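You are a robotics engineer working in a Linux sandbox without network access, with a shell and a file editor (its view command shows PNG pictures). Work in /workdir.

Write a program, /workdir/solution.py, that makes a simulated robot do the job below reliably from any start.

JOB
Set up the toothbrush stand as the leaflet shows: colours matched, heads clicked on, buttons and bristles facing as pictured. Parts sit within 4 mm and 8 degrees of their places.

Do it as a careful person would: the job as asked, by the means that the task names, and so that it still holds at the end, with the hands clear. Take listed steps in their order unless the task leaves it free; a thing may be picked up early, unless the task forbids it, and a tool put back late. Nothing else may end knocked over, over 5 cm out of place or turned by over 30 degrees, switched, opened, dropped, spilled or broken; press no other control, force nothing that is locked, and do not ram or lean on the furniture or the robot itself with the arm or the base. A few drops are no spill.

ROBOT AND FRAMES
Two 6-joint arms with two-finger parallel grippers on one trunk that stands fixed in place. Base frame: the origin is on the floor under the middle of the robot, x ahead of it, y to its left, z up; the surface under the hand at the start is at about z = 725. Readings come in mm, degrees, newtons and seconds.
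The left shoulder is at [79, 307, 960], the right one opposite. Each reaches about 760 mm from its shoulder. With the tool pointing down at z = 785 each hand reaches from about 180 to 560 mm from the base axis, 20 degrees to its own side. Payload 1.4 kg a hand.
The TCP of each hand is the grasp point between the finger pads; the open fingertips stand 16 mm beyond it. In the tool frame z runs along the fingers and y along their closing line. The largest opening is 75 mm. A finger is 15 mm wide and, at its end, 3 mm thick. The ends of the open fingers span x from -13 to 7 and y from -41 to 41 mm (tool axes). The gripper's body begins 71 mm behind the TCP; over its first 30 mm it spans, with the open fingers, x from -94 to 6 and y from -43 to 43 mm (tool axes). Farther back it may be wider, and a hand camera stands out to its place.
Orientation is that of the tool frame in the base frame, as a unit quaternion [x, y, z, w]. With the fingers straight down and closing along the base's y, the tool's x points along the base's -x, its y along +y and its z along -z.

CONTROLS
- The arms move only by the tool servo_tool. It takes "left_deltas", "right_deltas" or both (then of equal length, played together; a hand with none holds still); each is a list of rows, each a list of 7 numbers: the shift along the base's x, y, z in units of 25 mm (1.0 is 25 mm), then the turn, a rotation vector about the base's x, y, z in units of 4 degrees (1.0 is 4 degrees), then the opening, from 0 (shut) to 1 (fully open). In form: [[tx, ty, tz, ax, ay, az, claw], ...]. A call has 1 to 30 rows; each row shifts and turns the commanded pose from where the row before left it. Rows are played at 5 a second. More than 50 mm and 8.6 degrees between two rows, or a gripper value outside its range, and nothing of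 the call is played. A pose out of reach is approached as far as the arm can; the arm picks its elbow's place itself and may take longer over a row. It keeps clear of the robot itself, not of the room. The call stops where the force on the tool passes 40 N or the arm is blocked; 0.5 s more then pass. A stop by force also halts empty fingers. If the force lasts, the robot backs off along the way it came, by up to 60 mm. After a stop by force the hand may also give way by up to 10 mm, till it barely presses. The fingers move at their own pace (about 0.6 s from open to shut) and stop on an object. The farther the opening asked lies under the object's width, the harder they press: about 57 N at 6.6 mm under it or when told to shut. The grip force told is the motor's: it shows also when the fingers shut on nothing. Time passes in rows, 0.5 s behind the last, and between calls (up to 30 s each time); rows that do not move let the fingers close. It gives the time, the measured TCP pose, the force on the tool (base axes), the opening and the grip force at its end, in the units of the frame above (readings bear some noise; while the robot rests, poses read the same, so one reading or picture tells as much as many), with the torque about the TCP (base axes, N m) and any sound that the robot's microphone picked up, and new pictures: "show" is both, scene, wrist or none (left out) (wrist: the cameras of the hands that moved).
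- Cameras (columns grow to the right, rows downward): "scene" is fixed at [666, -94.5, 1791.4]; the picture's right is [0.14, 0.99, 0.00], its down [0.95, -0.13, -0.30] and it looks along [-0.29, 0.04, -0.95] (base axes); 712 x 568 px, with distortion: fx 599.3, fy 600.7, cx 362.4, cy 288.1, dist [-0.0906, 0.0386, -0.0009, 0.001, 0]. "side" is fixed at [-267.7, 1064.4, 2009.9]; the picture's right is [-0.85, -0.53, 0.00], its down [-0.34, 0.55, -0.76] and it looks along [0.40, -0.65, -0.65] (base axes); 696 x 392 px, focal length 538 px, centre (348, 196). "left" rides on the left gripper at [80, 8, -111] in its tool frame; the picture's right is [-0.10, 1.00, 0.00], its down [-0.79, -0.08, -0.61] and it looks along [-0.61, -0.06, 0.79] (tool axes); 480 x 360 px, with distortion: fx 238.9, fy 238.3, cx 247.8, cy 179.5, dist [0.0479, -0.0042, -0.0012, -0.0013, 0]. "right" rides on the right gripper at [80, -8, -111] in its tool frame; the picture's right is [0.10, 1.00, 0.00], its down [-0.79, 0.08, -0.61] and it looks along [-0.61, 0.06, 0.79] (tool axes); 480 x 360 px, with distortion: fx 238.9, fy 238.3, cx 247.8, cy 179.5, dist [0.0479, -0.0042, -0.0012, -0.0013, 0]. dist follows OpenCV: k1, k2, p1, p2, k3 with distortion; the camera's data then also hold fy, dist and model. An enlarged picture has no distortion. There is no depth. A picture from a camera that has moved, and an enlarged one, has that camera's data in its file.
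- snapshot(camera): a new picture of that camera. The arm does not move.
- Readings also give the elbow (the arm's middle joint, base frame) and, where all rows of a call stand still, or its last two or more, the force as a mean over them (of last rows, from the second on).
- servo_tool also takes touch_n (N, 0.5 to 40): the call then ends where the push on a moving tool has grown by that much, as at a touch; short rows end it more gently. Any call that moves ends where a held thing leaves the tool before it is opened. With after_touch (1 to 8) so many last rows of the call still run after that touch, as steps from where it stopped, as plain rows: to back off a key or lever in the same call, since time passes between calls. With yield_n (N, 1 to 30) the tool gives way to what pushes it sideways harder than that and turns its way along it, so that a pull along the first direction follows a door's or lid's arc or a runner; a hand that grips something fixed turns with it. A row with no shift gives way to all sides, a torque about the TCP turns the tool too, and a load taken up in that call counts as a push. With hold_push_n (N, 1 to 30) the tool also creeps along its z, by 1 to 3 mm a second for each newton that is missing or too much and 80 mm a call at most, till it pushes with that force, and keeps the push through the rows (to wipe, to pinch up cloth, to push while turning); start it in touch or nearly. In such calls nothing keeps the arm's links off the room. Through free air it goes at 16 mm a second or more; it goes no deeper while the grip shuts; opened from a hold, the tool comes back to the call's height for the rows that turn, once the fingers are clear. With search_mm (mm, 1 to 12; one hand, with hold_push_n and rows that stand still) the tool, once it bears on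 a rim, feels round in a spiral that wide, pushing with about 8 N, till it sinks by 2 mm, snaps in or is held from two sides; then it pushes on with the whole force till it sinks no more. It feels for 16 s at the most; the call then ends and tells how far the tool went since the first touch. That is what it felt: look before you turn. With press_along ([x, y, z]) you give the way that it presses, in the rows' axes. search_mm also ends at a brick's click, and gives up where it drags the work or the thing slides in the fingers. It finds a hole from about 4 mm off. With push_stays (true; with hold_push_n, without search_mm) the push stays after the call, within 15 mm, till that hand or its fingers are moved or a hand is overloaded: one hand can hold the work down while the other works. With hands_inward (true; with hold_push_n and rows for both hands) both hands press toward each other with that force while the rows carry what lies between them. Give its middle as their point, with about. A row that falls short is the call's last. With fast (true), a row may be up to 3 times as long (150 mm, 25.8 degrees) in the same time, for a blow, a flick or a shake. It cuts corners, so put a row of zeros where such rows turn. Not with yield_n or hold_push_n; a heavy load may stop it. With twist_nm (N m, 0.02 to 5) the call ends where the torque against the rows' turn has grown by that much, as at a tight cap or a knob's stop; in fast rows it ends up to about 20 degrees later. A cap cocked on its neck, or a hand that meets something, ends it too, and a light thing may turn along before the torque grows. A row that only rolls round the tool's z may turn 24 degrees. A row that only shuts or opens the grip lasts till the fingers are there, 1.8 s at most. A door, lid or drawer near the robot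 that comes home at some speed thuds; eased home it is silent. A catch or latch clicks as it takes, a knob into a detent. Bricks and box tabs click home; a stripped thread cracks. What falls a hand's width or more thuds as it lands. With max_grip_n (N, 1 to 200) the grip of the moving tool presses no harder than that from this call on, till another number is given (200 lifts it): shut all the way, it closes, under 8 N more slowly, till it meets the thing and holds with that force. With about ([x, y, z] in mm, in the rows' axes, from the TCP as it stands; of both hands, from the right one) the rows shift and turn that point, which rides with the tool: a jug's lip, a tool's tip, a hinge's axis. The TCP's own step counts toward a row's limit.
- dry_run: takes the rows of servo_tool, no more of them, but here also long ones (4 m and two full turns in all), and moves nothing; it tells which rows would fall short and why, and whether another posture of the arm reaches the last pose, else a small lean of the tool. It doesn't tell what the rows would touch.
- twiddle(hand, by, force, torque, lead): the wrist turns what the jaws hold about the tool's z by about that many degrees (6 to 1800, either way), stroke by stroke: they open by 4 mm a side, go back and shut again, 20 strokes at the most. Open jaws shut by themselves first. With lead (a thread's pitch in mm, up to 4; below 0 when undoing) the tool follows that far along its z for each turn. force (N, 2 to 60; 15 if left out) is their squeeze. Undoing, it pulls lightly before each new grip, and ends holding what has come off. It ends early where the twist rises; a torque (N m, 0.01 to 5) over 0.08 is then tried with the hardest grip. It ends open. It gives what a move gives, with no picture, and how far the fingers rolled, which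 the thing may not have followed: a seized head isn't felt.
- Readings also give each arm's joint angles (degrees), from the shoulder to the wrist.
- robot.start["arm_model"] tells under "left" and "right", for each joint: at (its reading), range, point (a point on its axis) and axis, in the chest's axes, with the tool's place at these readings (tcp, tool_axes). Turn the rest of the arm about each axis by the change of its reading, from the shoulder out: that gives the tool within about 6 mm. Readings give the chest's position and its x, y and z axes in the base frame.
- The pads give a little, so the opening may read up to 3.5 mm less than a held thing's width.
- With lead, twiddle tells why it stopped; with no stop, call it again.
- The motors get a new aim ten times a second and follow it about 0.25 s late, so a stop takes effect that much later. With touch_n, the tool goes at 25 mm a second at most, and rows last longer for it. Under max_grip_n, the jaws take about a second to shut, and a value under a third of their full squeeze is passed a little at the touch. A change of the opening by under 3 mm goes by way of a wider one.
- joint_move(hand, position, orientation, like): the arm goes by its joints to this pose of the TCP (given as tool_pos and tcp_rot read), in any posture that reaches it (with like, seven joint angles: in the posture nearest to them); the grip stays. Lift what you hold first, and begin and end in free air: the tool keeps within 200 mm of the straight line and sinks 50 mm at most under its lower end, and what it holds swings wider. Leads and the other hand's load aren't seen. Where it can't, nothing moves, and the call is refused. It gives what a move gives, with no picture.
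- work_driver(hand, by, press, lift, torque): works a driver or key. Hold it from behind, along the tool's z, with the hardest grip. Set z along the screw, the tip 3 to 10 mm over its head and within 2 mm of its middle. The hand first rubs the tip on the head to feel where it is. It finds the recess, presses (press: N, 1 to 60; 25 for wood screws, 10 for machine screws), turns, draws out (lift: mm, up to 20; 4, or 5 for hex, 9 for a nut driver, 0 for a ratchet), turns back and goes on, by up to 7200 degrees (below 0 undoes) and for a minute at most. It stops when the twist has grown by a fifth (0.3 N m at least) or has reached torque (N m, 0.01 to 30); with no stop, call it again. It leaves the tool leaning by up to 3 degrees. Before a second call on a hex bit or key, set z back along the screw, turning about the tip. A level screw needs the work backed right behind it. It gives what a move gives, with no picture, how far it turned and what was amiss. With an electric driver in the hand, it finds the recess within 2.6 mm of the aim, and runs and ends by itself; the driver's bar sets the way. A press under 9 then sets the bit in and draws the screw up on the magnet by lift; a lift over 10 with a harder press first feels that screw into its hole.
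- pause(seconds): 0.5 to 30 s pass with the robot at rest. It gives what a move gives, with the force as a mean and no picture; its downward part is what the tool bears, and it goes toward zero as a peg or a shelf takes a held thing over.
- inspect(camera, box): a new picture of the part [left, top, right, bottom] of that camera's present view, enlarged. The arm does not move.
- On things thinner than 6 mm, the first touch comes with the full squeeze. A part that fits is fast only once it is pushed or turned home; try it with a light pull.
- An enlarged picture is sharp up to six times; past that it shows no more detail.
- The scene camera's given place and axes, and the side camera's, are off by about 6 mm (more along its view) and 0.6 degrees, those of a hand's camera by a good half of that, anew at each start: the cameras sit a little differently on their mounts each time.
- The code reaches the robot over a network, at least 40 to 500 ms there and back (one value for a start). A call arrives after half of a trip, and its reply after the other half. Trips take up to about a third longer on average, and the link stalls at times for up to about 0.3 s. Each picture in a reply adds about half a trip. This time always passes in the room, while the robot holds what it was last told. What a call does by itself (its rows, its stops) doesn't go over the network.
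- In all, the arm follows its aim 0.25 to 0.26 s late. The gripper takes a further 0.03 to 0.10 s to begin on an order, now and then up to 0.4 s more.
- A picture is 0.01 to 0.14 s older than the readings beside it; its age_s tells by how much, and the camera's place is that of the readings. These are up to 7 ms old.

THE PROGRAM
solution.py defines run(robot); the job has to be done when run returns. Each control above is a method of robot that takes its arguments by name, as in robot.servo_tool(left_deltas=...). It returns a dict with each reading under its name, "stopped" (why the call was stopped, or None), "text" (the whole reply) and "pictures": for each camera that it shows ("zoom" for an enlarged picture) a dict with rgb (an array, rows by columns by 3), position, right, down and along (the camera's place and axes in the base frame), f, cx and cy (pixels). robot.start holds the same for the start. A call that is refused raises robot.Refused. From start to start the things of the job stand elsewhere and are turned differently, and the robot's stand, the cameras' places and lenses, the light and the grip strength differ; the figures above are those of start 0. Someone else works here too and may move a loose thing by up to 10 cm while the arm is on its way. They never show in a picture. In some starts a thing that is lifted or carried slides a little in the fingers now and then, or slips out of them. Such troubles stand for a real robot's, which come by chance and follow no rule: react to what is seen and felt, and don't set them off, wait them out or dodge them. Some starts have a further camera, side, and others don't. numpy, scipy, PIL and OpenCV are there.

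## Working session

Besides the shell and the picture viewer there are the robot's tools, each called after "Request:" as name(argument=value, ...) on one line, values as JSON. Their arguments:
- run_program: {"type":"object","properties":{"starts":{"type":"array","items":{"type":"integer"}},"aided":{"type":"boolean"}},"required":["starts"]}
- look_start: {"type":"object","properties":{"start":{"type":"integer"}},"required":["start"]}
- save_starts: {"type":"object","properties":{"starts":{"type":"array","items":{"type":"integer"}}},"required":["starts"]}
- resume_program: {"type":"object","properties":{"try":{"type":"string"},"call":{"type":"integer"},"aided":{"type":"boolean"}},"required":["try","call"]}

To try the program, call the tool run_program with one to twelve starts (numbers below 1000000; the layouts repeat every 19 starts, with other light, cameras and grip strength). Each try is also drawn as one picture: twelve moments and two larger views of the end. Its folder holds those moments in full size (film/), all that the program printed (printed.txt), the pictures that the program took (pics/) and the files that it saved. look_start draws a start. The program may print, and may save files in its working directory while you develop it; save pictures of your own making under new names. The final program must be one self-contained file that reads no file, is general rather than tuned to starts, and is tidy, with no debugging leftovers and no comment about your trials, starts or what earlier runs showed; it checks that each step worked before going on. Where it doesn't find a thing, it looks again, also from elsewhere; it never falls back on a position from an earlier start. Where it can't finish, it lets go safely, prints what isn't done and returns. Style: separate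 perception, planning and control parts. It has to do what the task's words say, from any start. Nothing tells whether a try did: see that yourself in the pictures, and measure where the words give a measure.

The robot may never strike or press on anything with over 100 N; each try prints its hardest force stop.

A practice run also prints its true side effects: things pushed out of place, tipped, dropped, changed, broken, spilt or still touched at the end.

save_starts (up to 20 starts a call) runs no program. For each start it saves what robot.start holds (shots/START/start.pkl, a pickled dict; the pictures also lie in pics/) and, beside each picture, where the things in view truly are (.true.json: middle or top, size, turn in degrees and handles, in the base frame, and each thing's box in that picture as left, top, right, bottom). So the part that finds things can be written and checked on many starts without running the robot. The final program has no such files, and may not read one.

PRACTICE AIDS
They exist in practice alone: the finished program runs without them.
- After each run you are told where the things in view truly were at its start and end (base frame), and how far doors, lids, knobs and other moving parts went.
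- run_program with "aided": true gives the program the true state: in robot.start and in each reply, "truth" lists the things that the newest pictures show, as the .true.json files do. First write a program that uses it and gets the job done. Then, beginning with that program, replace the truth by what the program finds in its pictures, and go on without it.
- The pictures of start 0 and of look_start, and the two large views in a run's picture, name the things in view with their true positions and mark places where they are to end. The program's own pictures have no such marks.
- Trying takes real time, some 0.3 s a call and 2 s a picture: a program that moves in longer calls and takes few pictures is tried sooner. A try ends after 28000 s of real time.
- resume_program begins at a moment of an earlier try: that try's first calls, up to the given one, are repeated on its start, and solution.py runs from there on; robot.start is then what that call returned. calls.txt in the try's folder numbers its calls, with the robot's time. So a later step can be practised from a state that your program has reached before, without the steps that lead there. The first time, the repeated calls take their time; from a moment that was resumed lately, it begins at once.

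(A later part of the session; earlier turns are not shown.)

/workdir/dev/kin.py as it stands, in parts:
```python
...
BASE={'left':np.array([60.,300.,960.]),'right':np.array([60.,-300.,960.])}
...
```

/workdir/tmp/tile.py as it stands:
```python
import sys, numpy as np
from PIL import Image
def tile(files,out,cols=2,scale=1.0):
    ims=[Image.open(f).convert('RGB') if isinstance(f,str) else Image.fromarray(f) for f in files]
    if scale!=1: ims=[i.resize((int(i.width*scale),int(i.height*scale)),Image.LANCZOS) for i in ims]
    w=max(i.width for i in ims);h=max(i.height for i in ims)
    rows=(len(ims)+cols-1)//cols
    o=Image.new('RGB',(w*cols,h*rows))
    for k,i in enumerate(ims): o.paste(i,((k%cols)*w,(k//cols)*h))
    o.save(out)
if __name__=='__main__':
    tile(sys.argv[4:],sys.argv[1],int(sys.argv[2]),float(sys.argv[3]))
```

View /workdir/tmp/a.png

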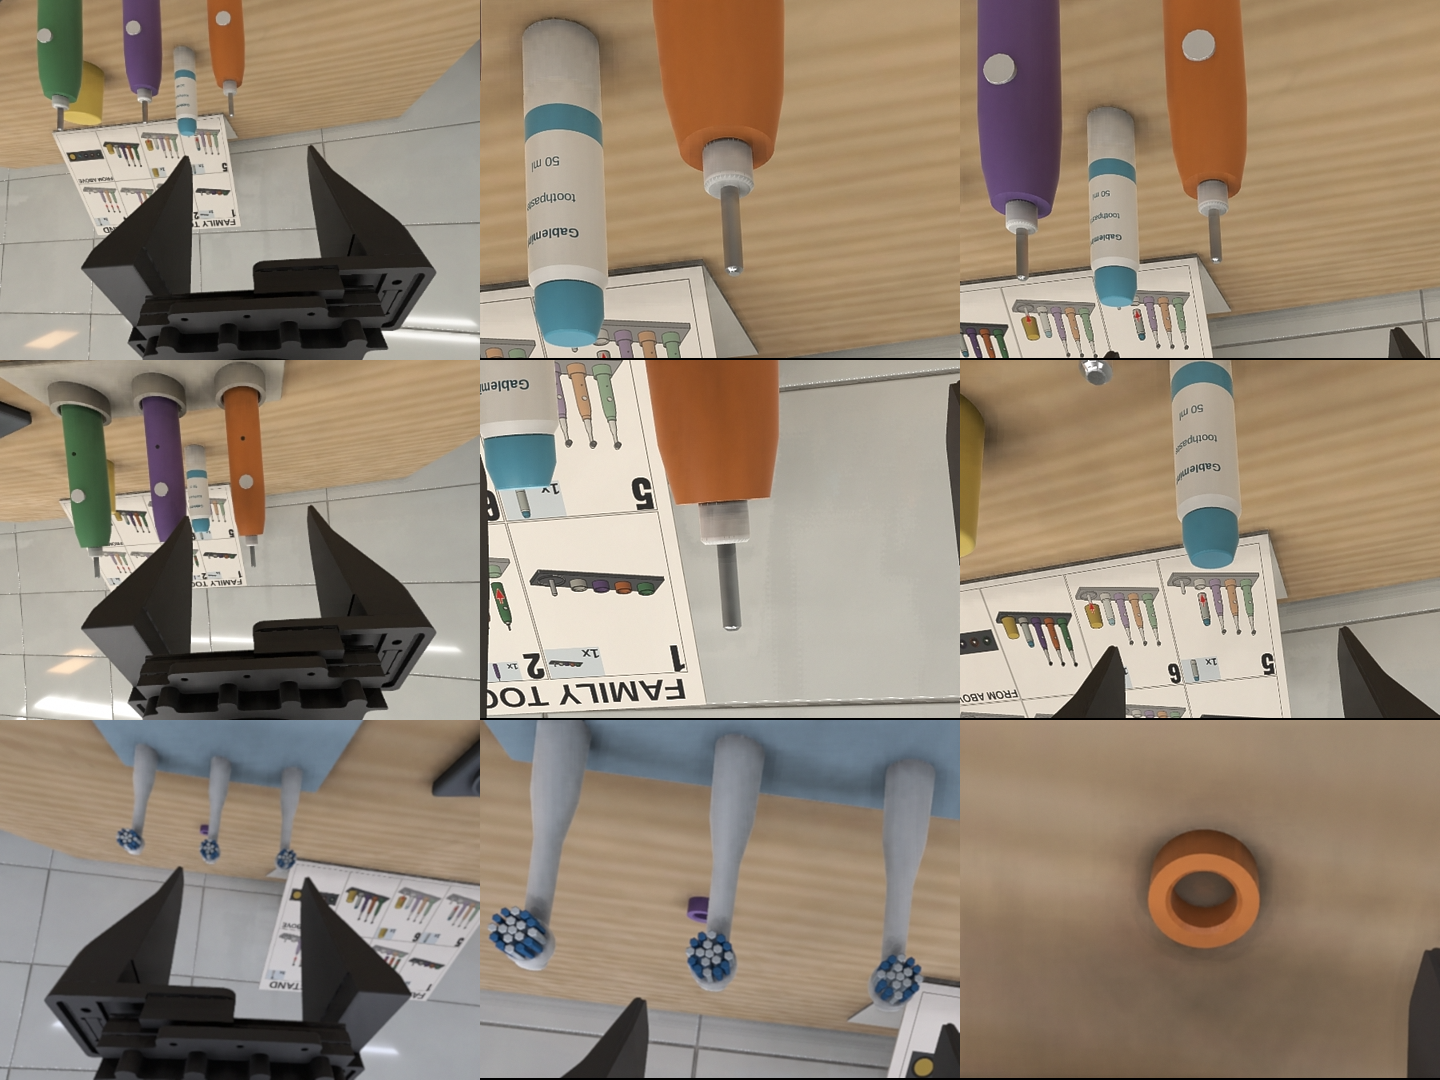

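View /workdir/tmp/b.png

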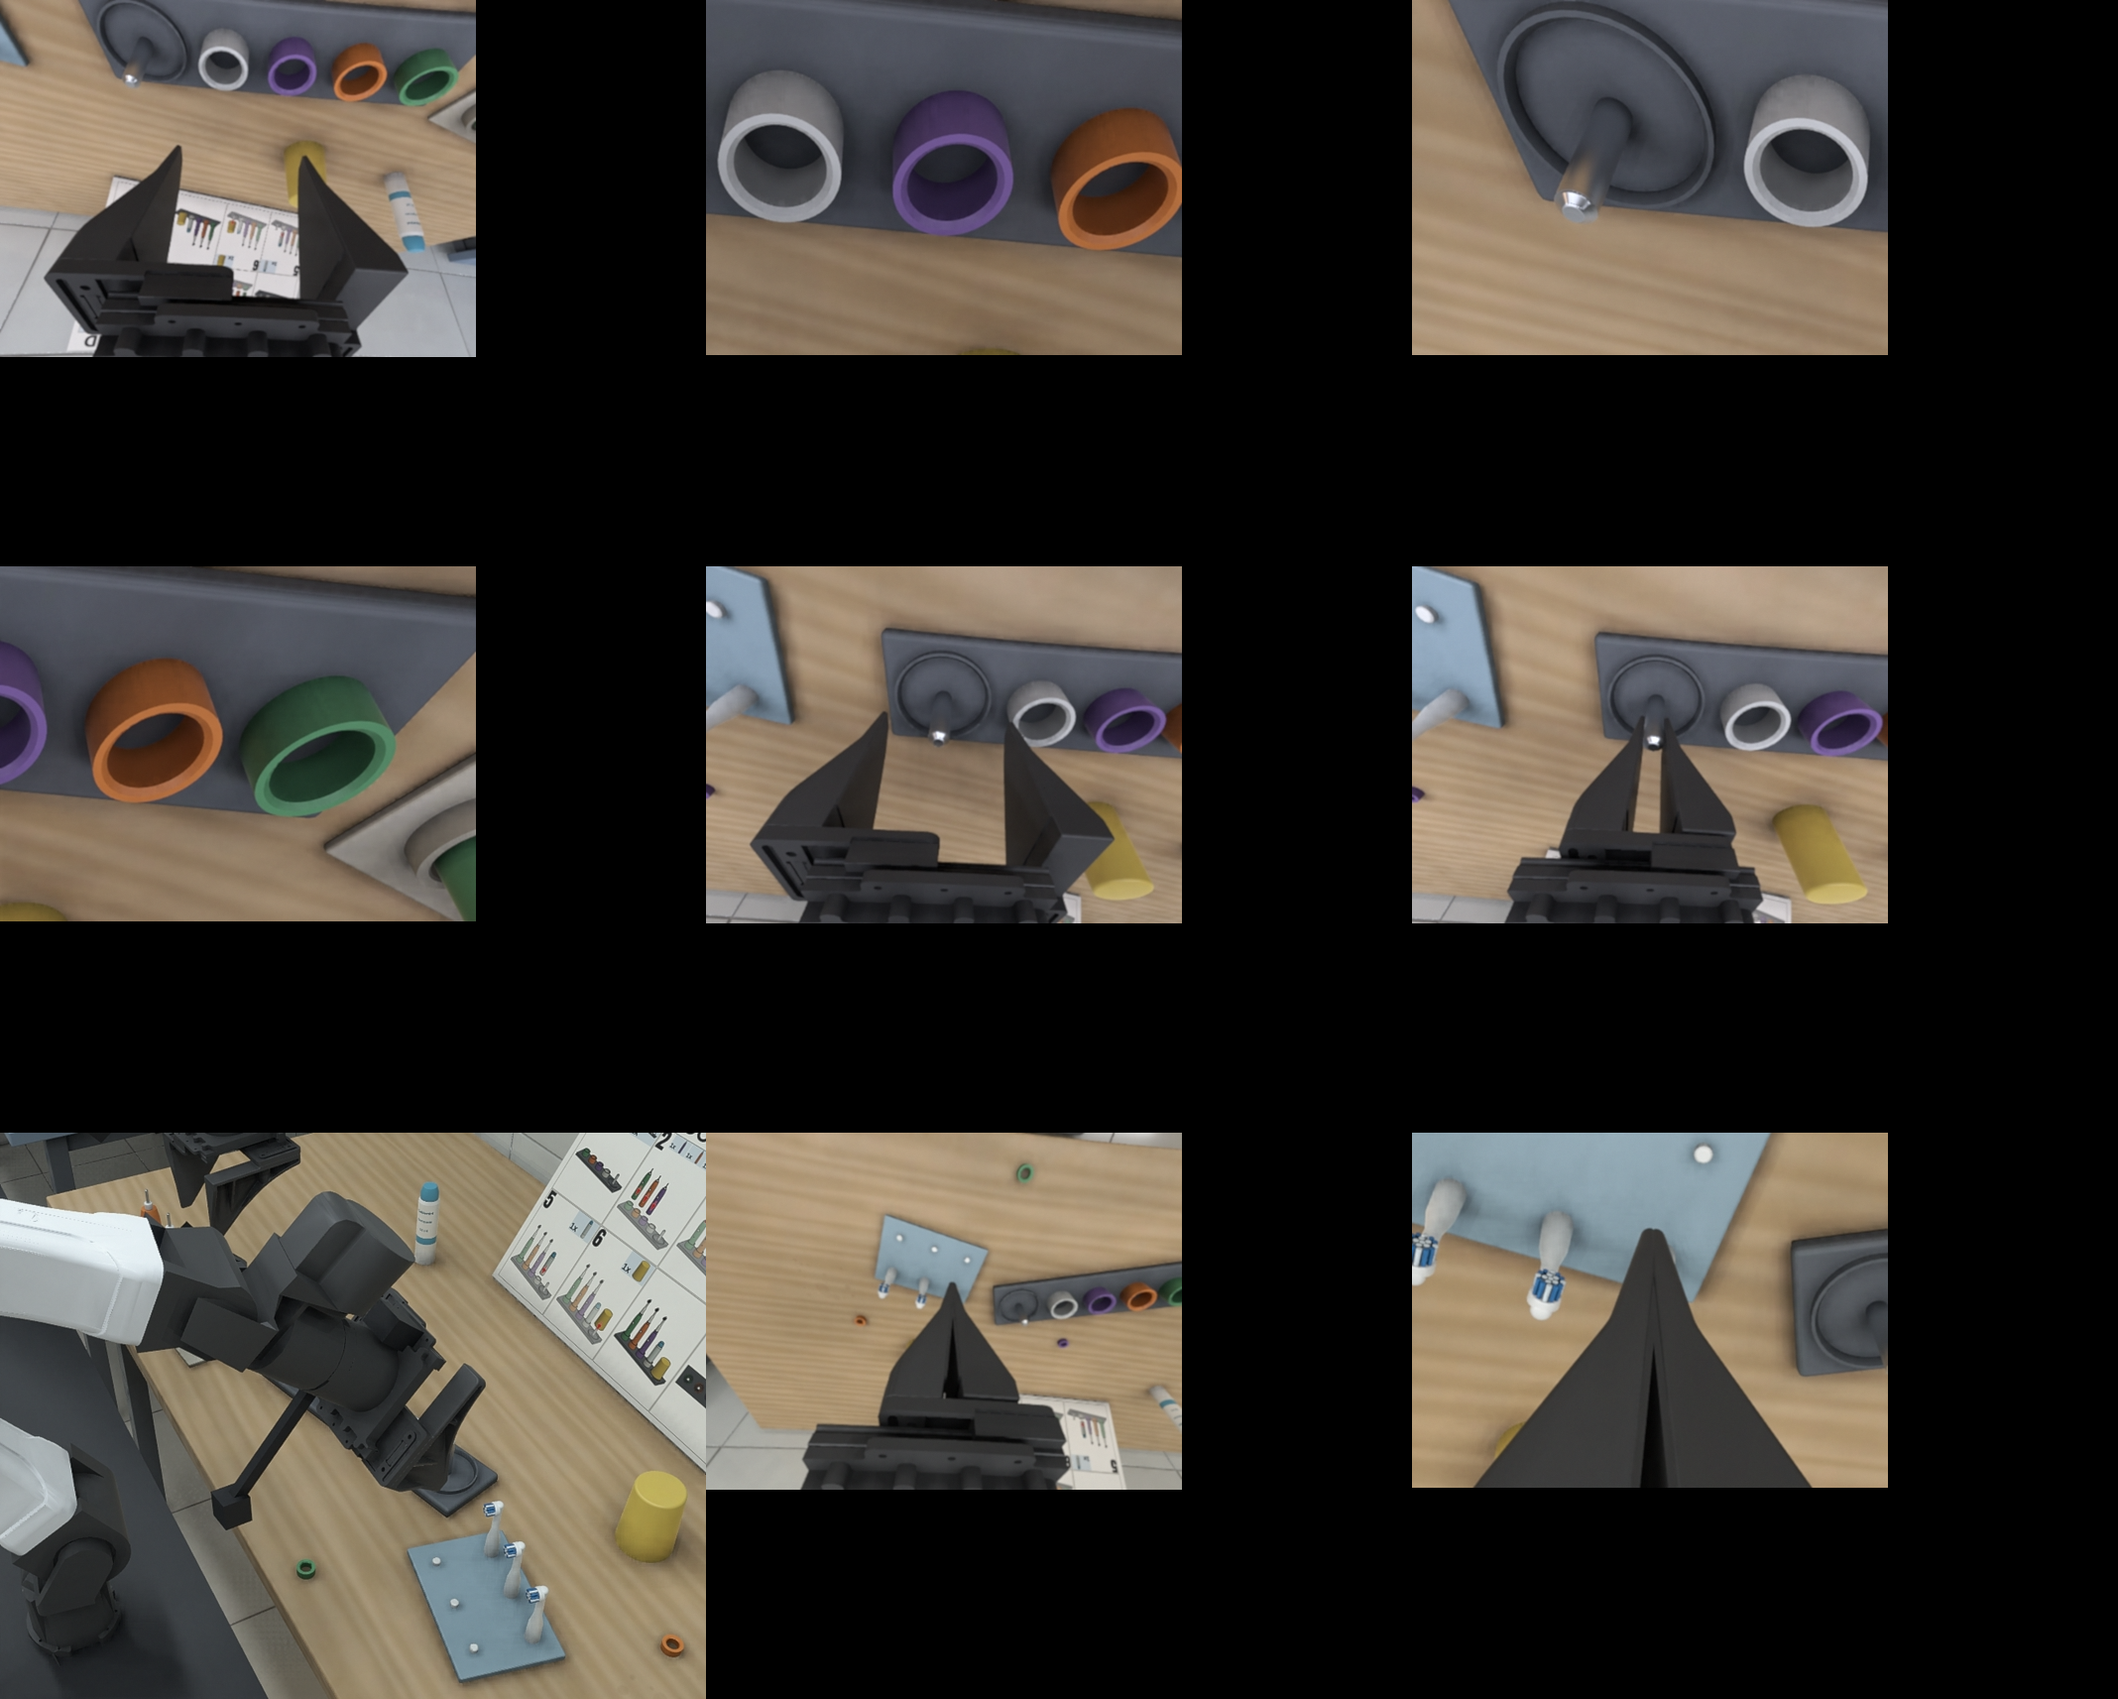

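View /workdir/tmp/c.png

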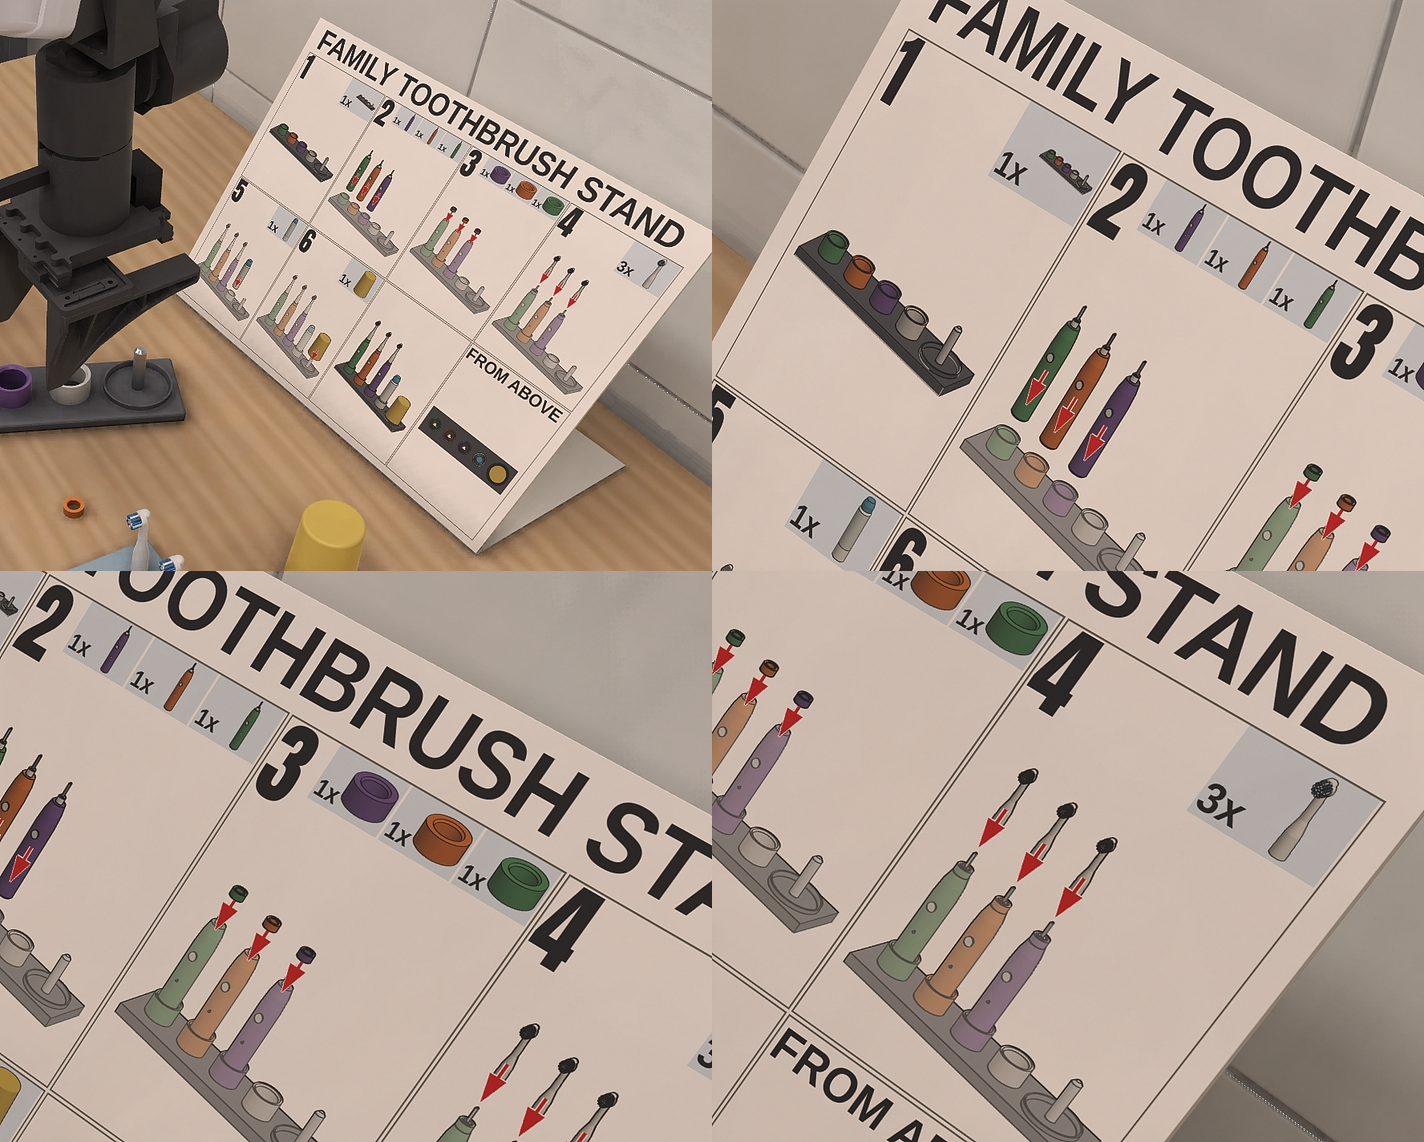

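View /workdir/tmp/p0.png

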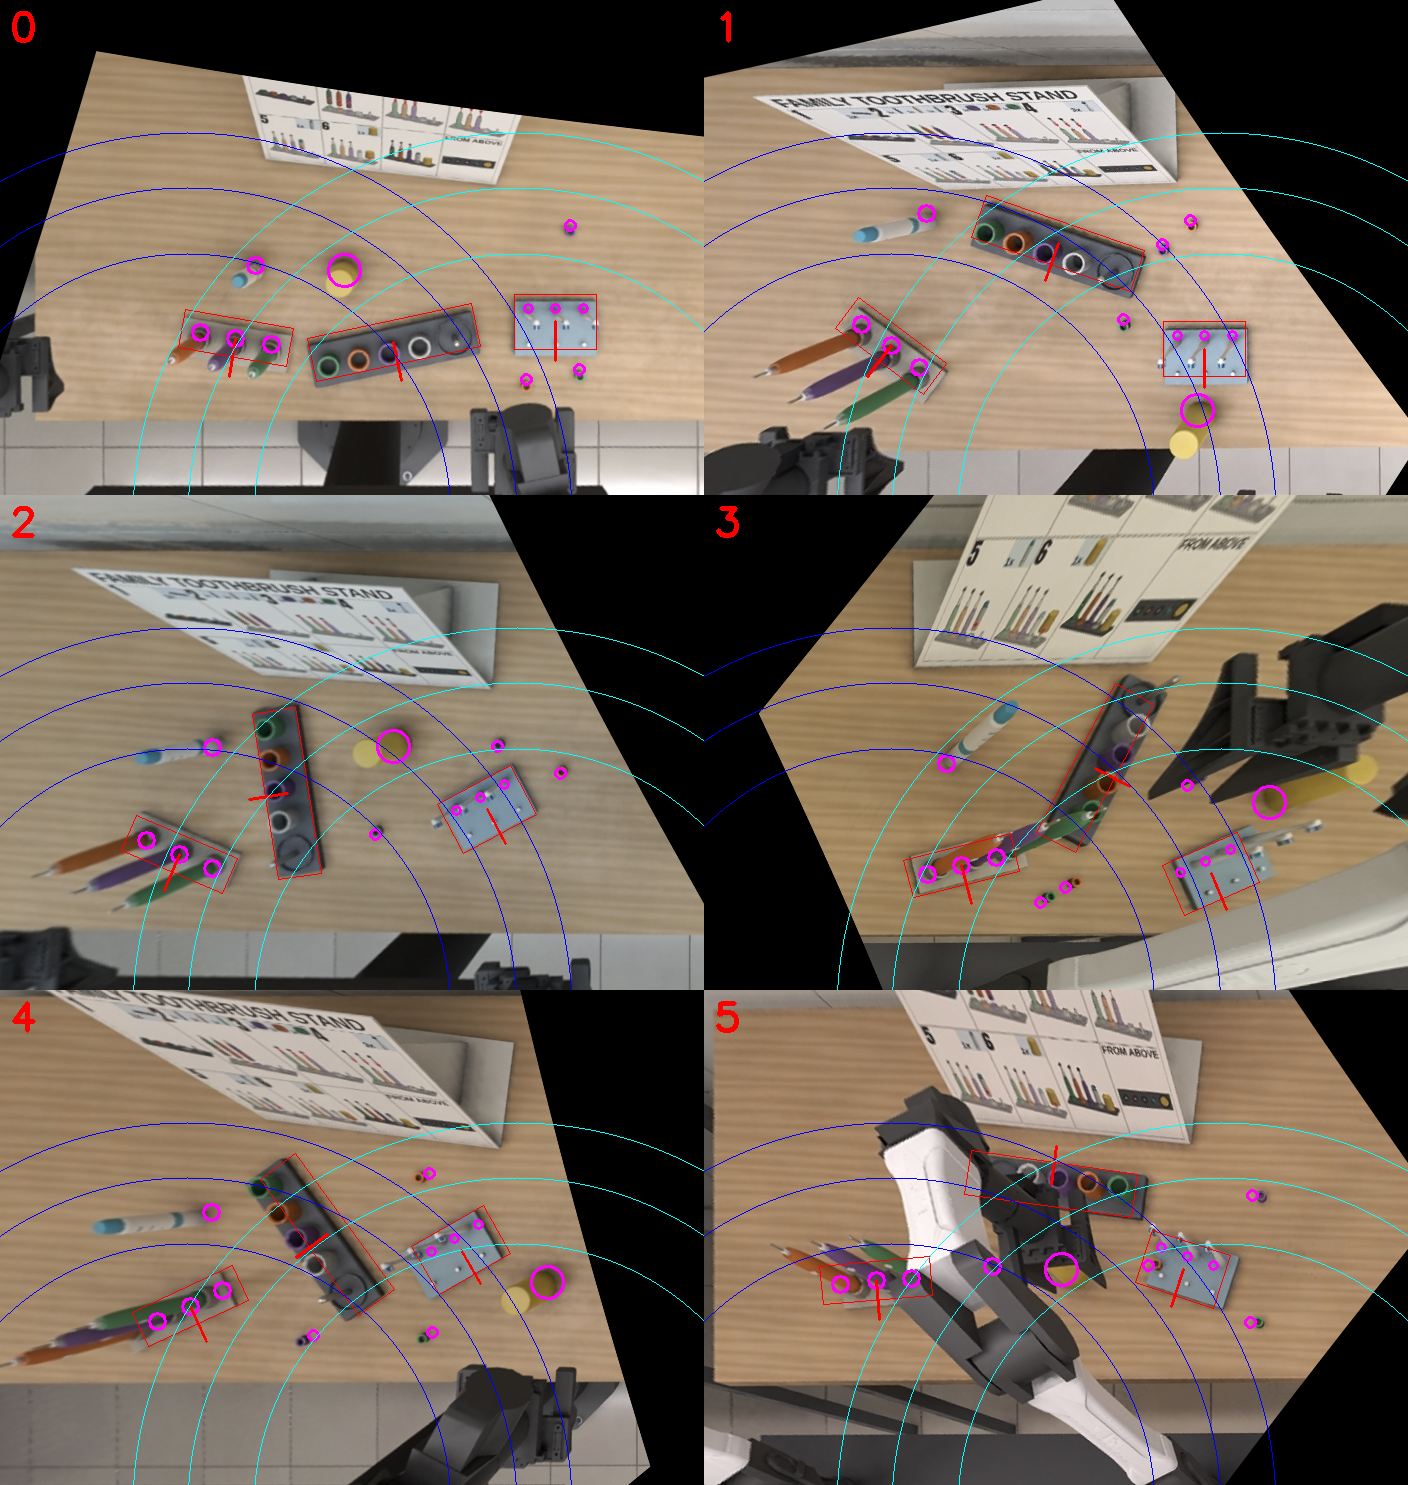

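View /workdir/tmp/p1.png

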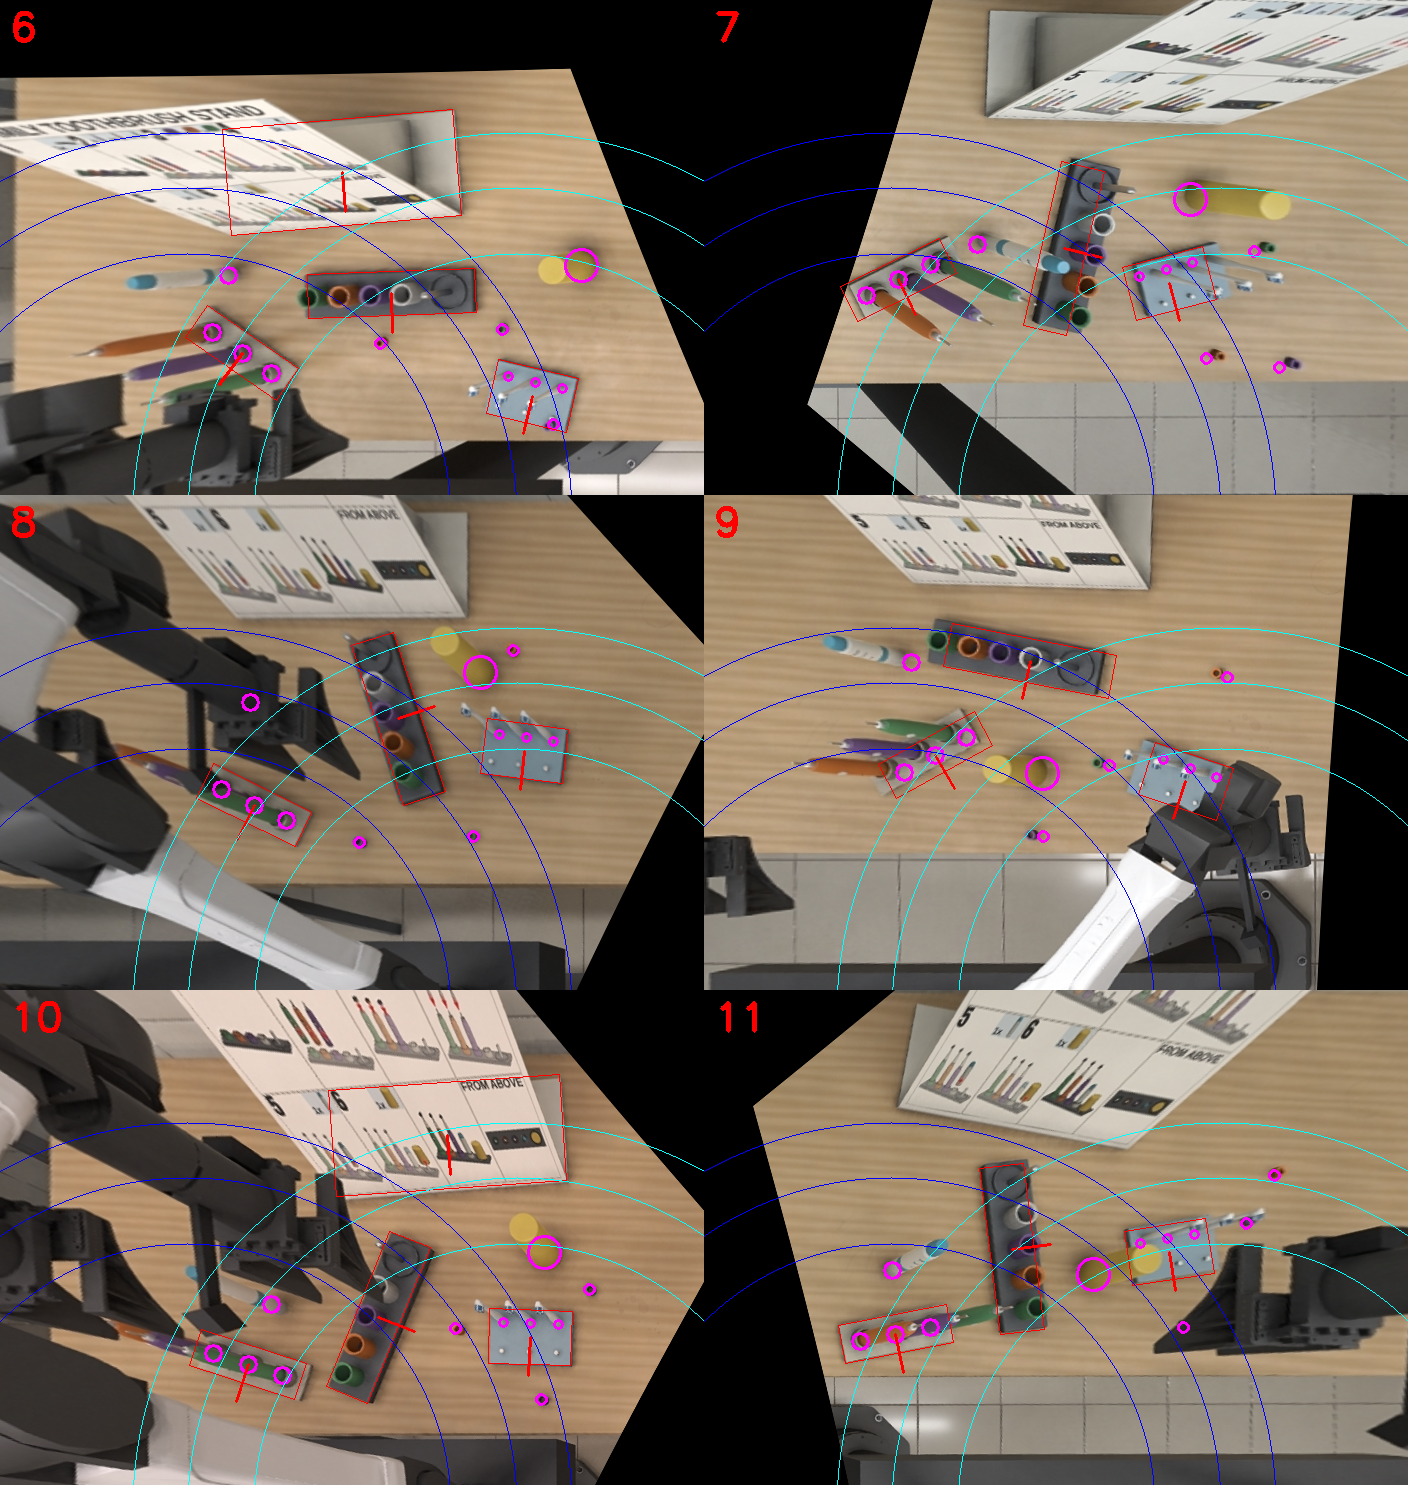

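View /workdir/tmp/p2.png

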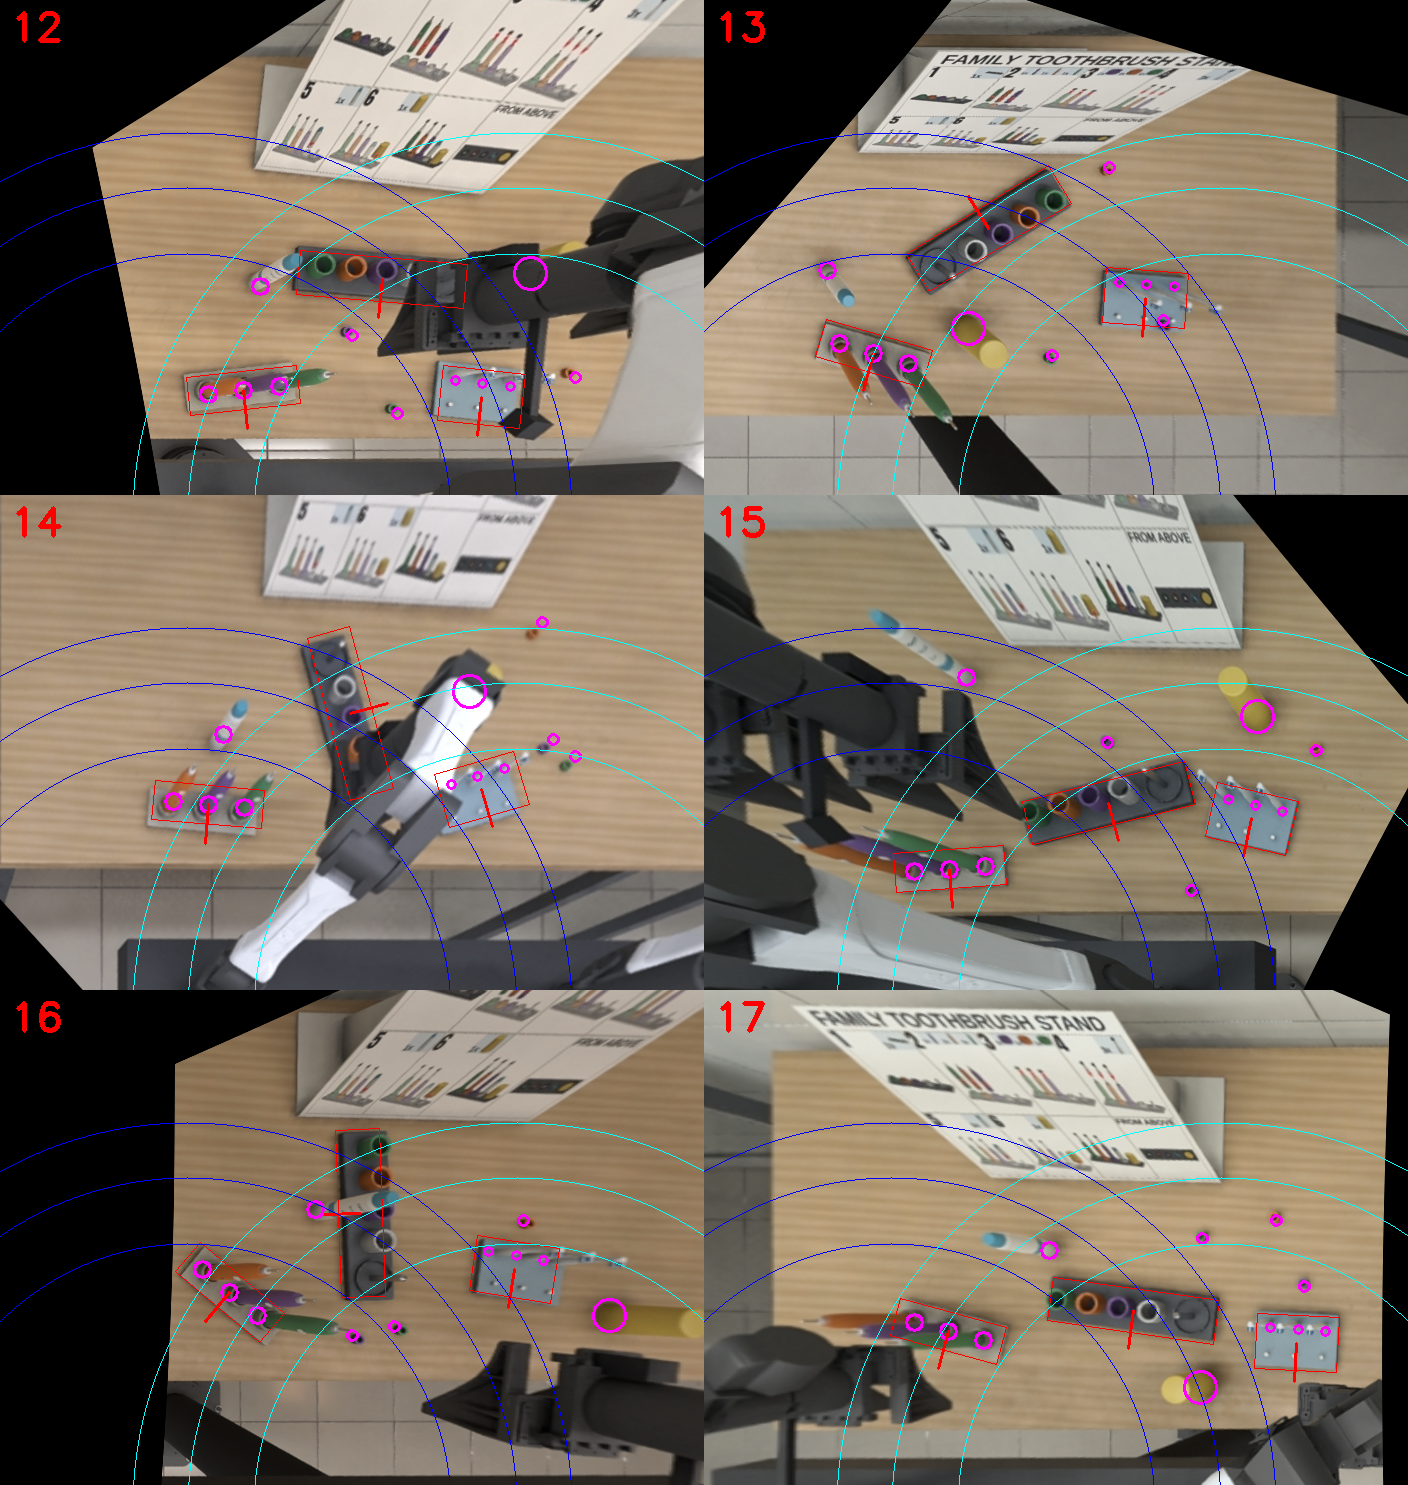

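```bash
cd /workdir; df -h . | tail -1; python3 tmp/tile.py tmp/a.png 4 0.8 runs/008_start5/p{0,1,2,3,4,5,6,7}_left.png runs/008_start5/p{0,1,2,3,4,5,6,7}_right.png
cat > tmp/q.py <<'E'
import sys; sys.path.insert(0,'dev')
from ctl import *
import json,glob
zs=set();ch=[]
for s in range(38):
    d=pickle.load(open(f'shots/{s}/start.pkl','rb')); ch.append(np.r_[d['chest position'],np.array(d['chest axes'])[0,1]*1000])
    for t in json.load(open(f'shots/{s}/pics/000_scene.true.json'))['things']:
        if t['name']=='toothbrush stand': zs.add(t['foot_top_z'][0])
print(zs,np.min(ch,0),np.max(ch,0))
for s in (0,5,13):
    D=pickle.load(open(f'runs/008_start{s}/data.pkl','rb'))
    for h in BASE:
        o=[]
        for sh in D['shots']:
            if sh['name'].endswith(h):
                a=sh['pic']['rgb'][:170].reshape(-1,3).astype(float); m=(a[:,0]>a[:,1]*1.1)&(a[:,1]>a[:,2]*1.15)&(a[:,0]<a[:,1]*1.5)
                o.append(np.median(a[m],0).astype(int).tolist())
        print(s,h,o)
sh=D['shots'][0]; print({k:v for k,v in sh['pic'].items() if k!='rgb'}, sh['truth'] and sh['truth'][:1])
E
python3 tmp/q.py
```

```text
/dev/vda        252G  2.0G   80G   3% /
{725.0} [ -0.3  -0.2 959.7  -0.4] [  0.3   0.3 960.2   0. ]
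0 left [[174, 146, 108], [172, 144, 107], [163, 137, 103], [163, 136, 101], [176, 147, 109], [158, 132, 98], [177, 149, 111], [185, 154, 115], [183, 153, 114]]
0 right [[172, 148, 119], [177, 153, 125], [150, 129, 103], [168, 144, 116], [153, 131, 106], [156, 134, 109], [152, 130, 105], [160, 138, 111], [168, 145, 118]]
5 left [[161, 123, 91], [163, 125, 92], [154, 118, 88], [171, 131, 97], [164, 125, 92], [173, 133, 99], [164, 126, 94], [164, 125, 92], [167, 128, 95]]
5 right [[154, 123, 93], [160, 129, 99], [155, 124, 94], [144, 115, 87], [155, 125, 95], [147, 118, 89], [143, 114, 87], [157, 126, 95], [139, 111, 84]]
13 left [[164, 137, 102], [179, 149, 112], [148, 123, 93], [156, 130, 96], [162, 135, 100], [174, 147, 113], [178, 149, 112], [169, 141, 105], [164, 137, 102]]
13 right [[135, 119, 90], [146, 130, 100], [141, 124, 94], [146, 129, 97], [139, 123, 94], [147, 130, 100], [135, 118, 89], [137, 121, 92], [145, 128, 98]]
{'position': array([ 809.2,  640.3, 1500.5]), 'right': array([-0.8,  0.7,  0. ]), 'down': array([ 0.5,  0.6, -0.7]), 'along': array([-0.4, -0.5, -0.7]), 'f': 561.5, 'cx': 362.4, 'cy': 288.1, 'fy': 562.8, 'dist': array([-0.1,  0. , -0. ,  0. ,  0. ]), 'model': 'radial', 'age_s': 0.119} [{'name': 'toothbrush stand', 'centre': [584.0, 122.0, 755.0], 'size': [305.0, 80.0, 60.0], 'yaw': 122.0, 'tilt': 0, 'foot_top_z': [725.0, 785.0]}]
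```

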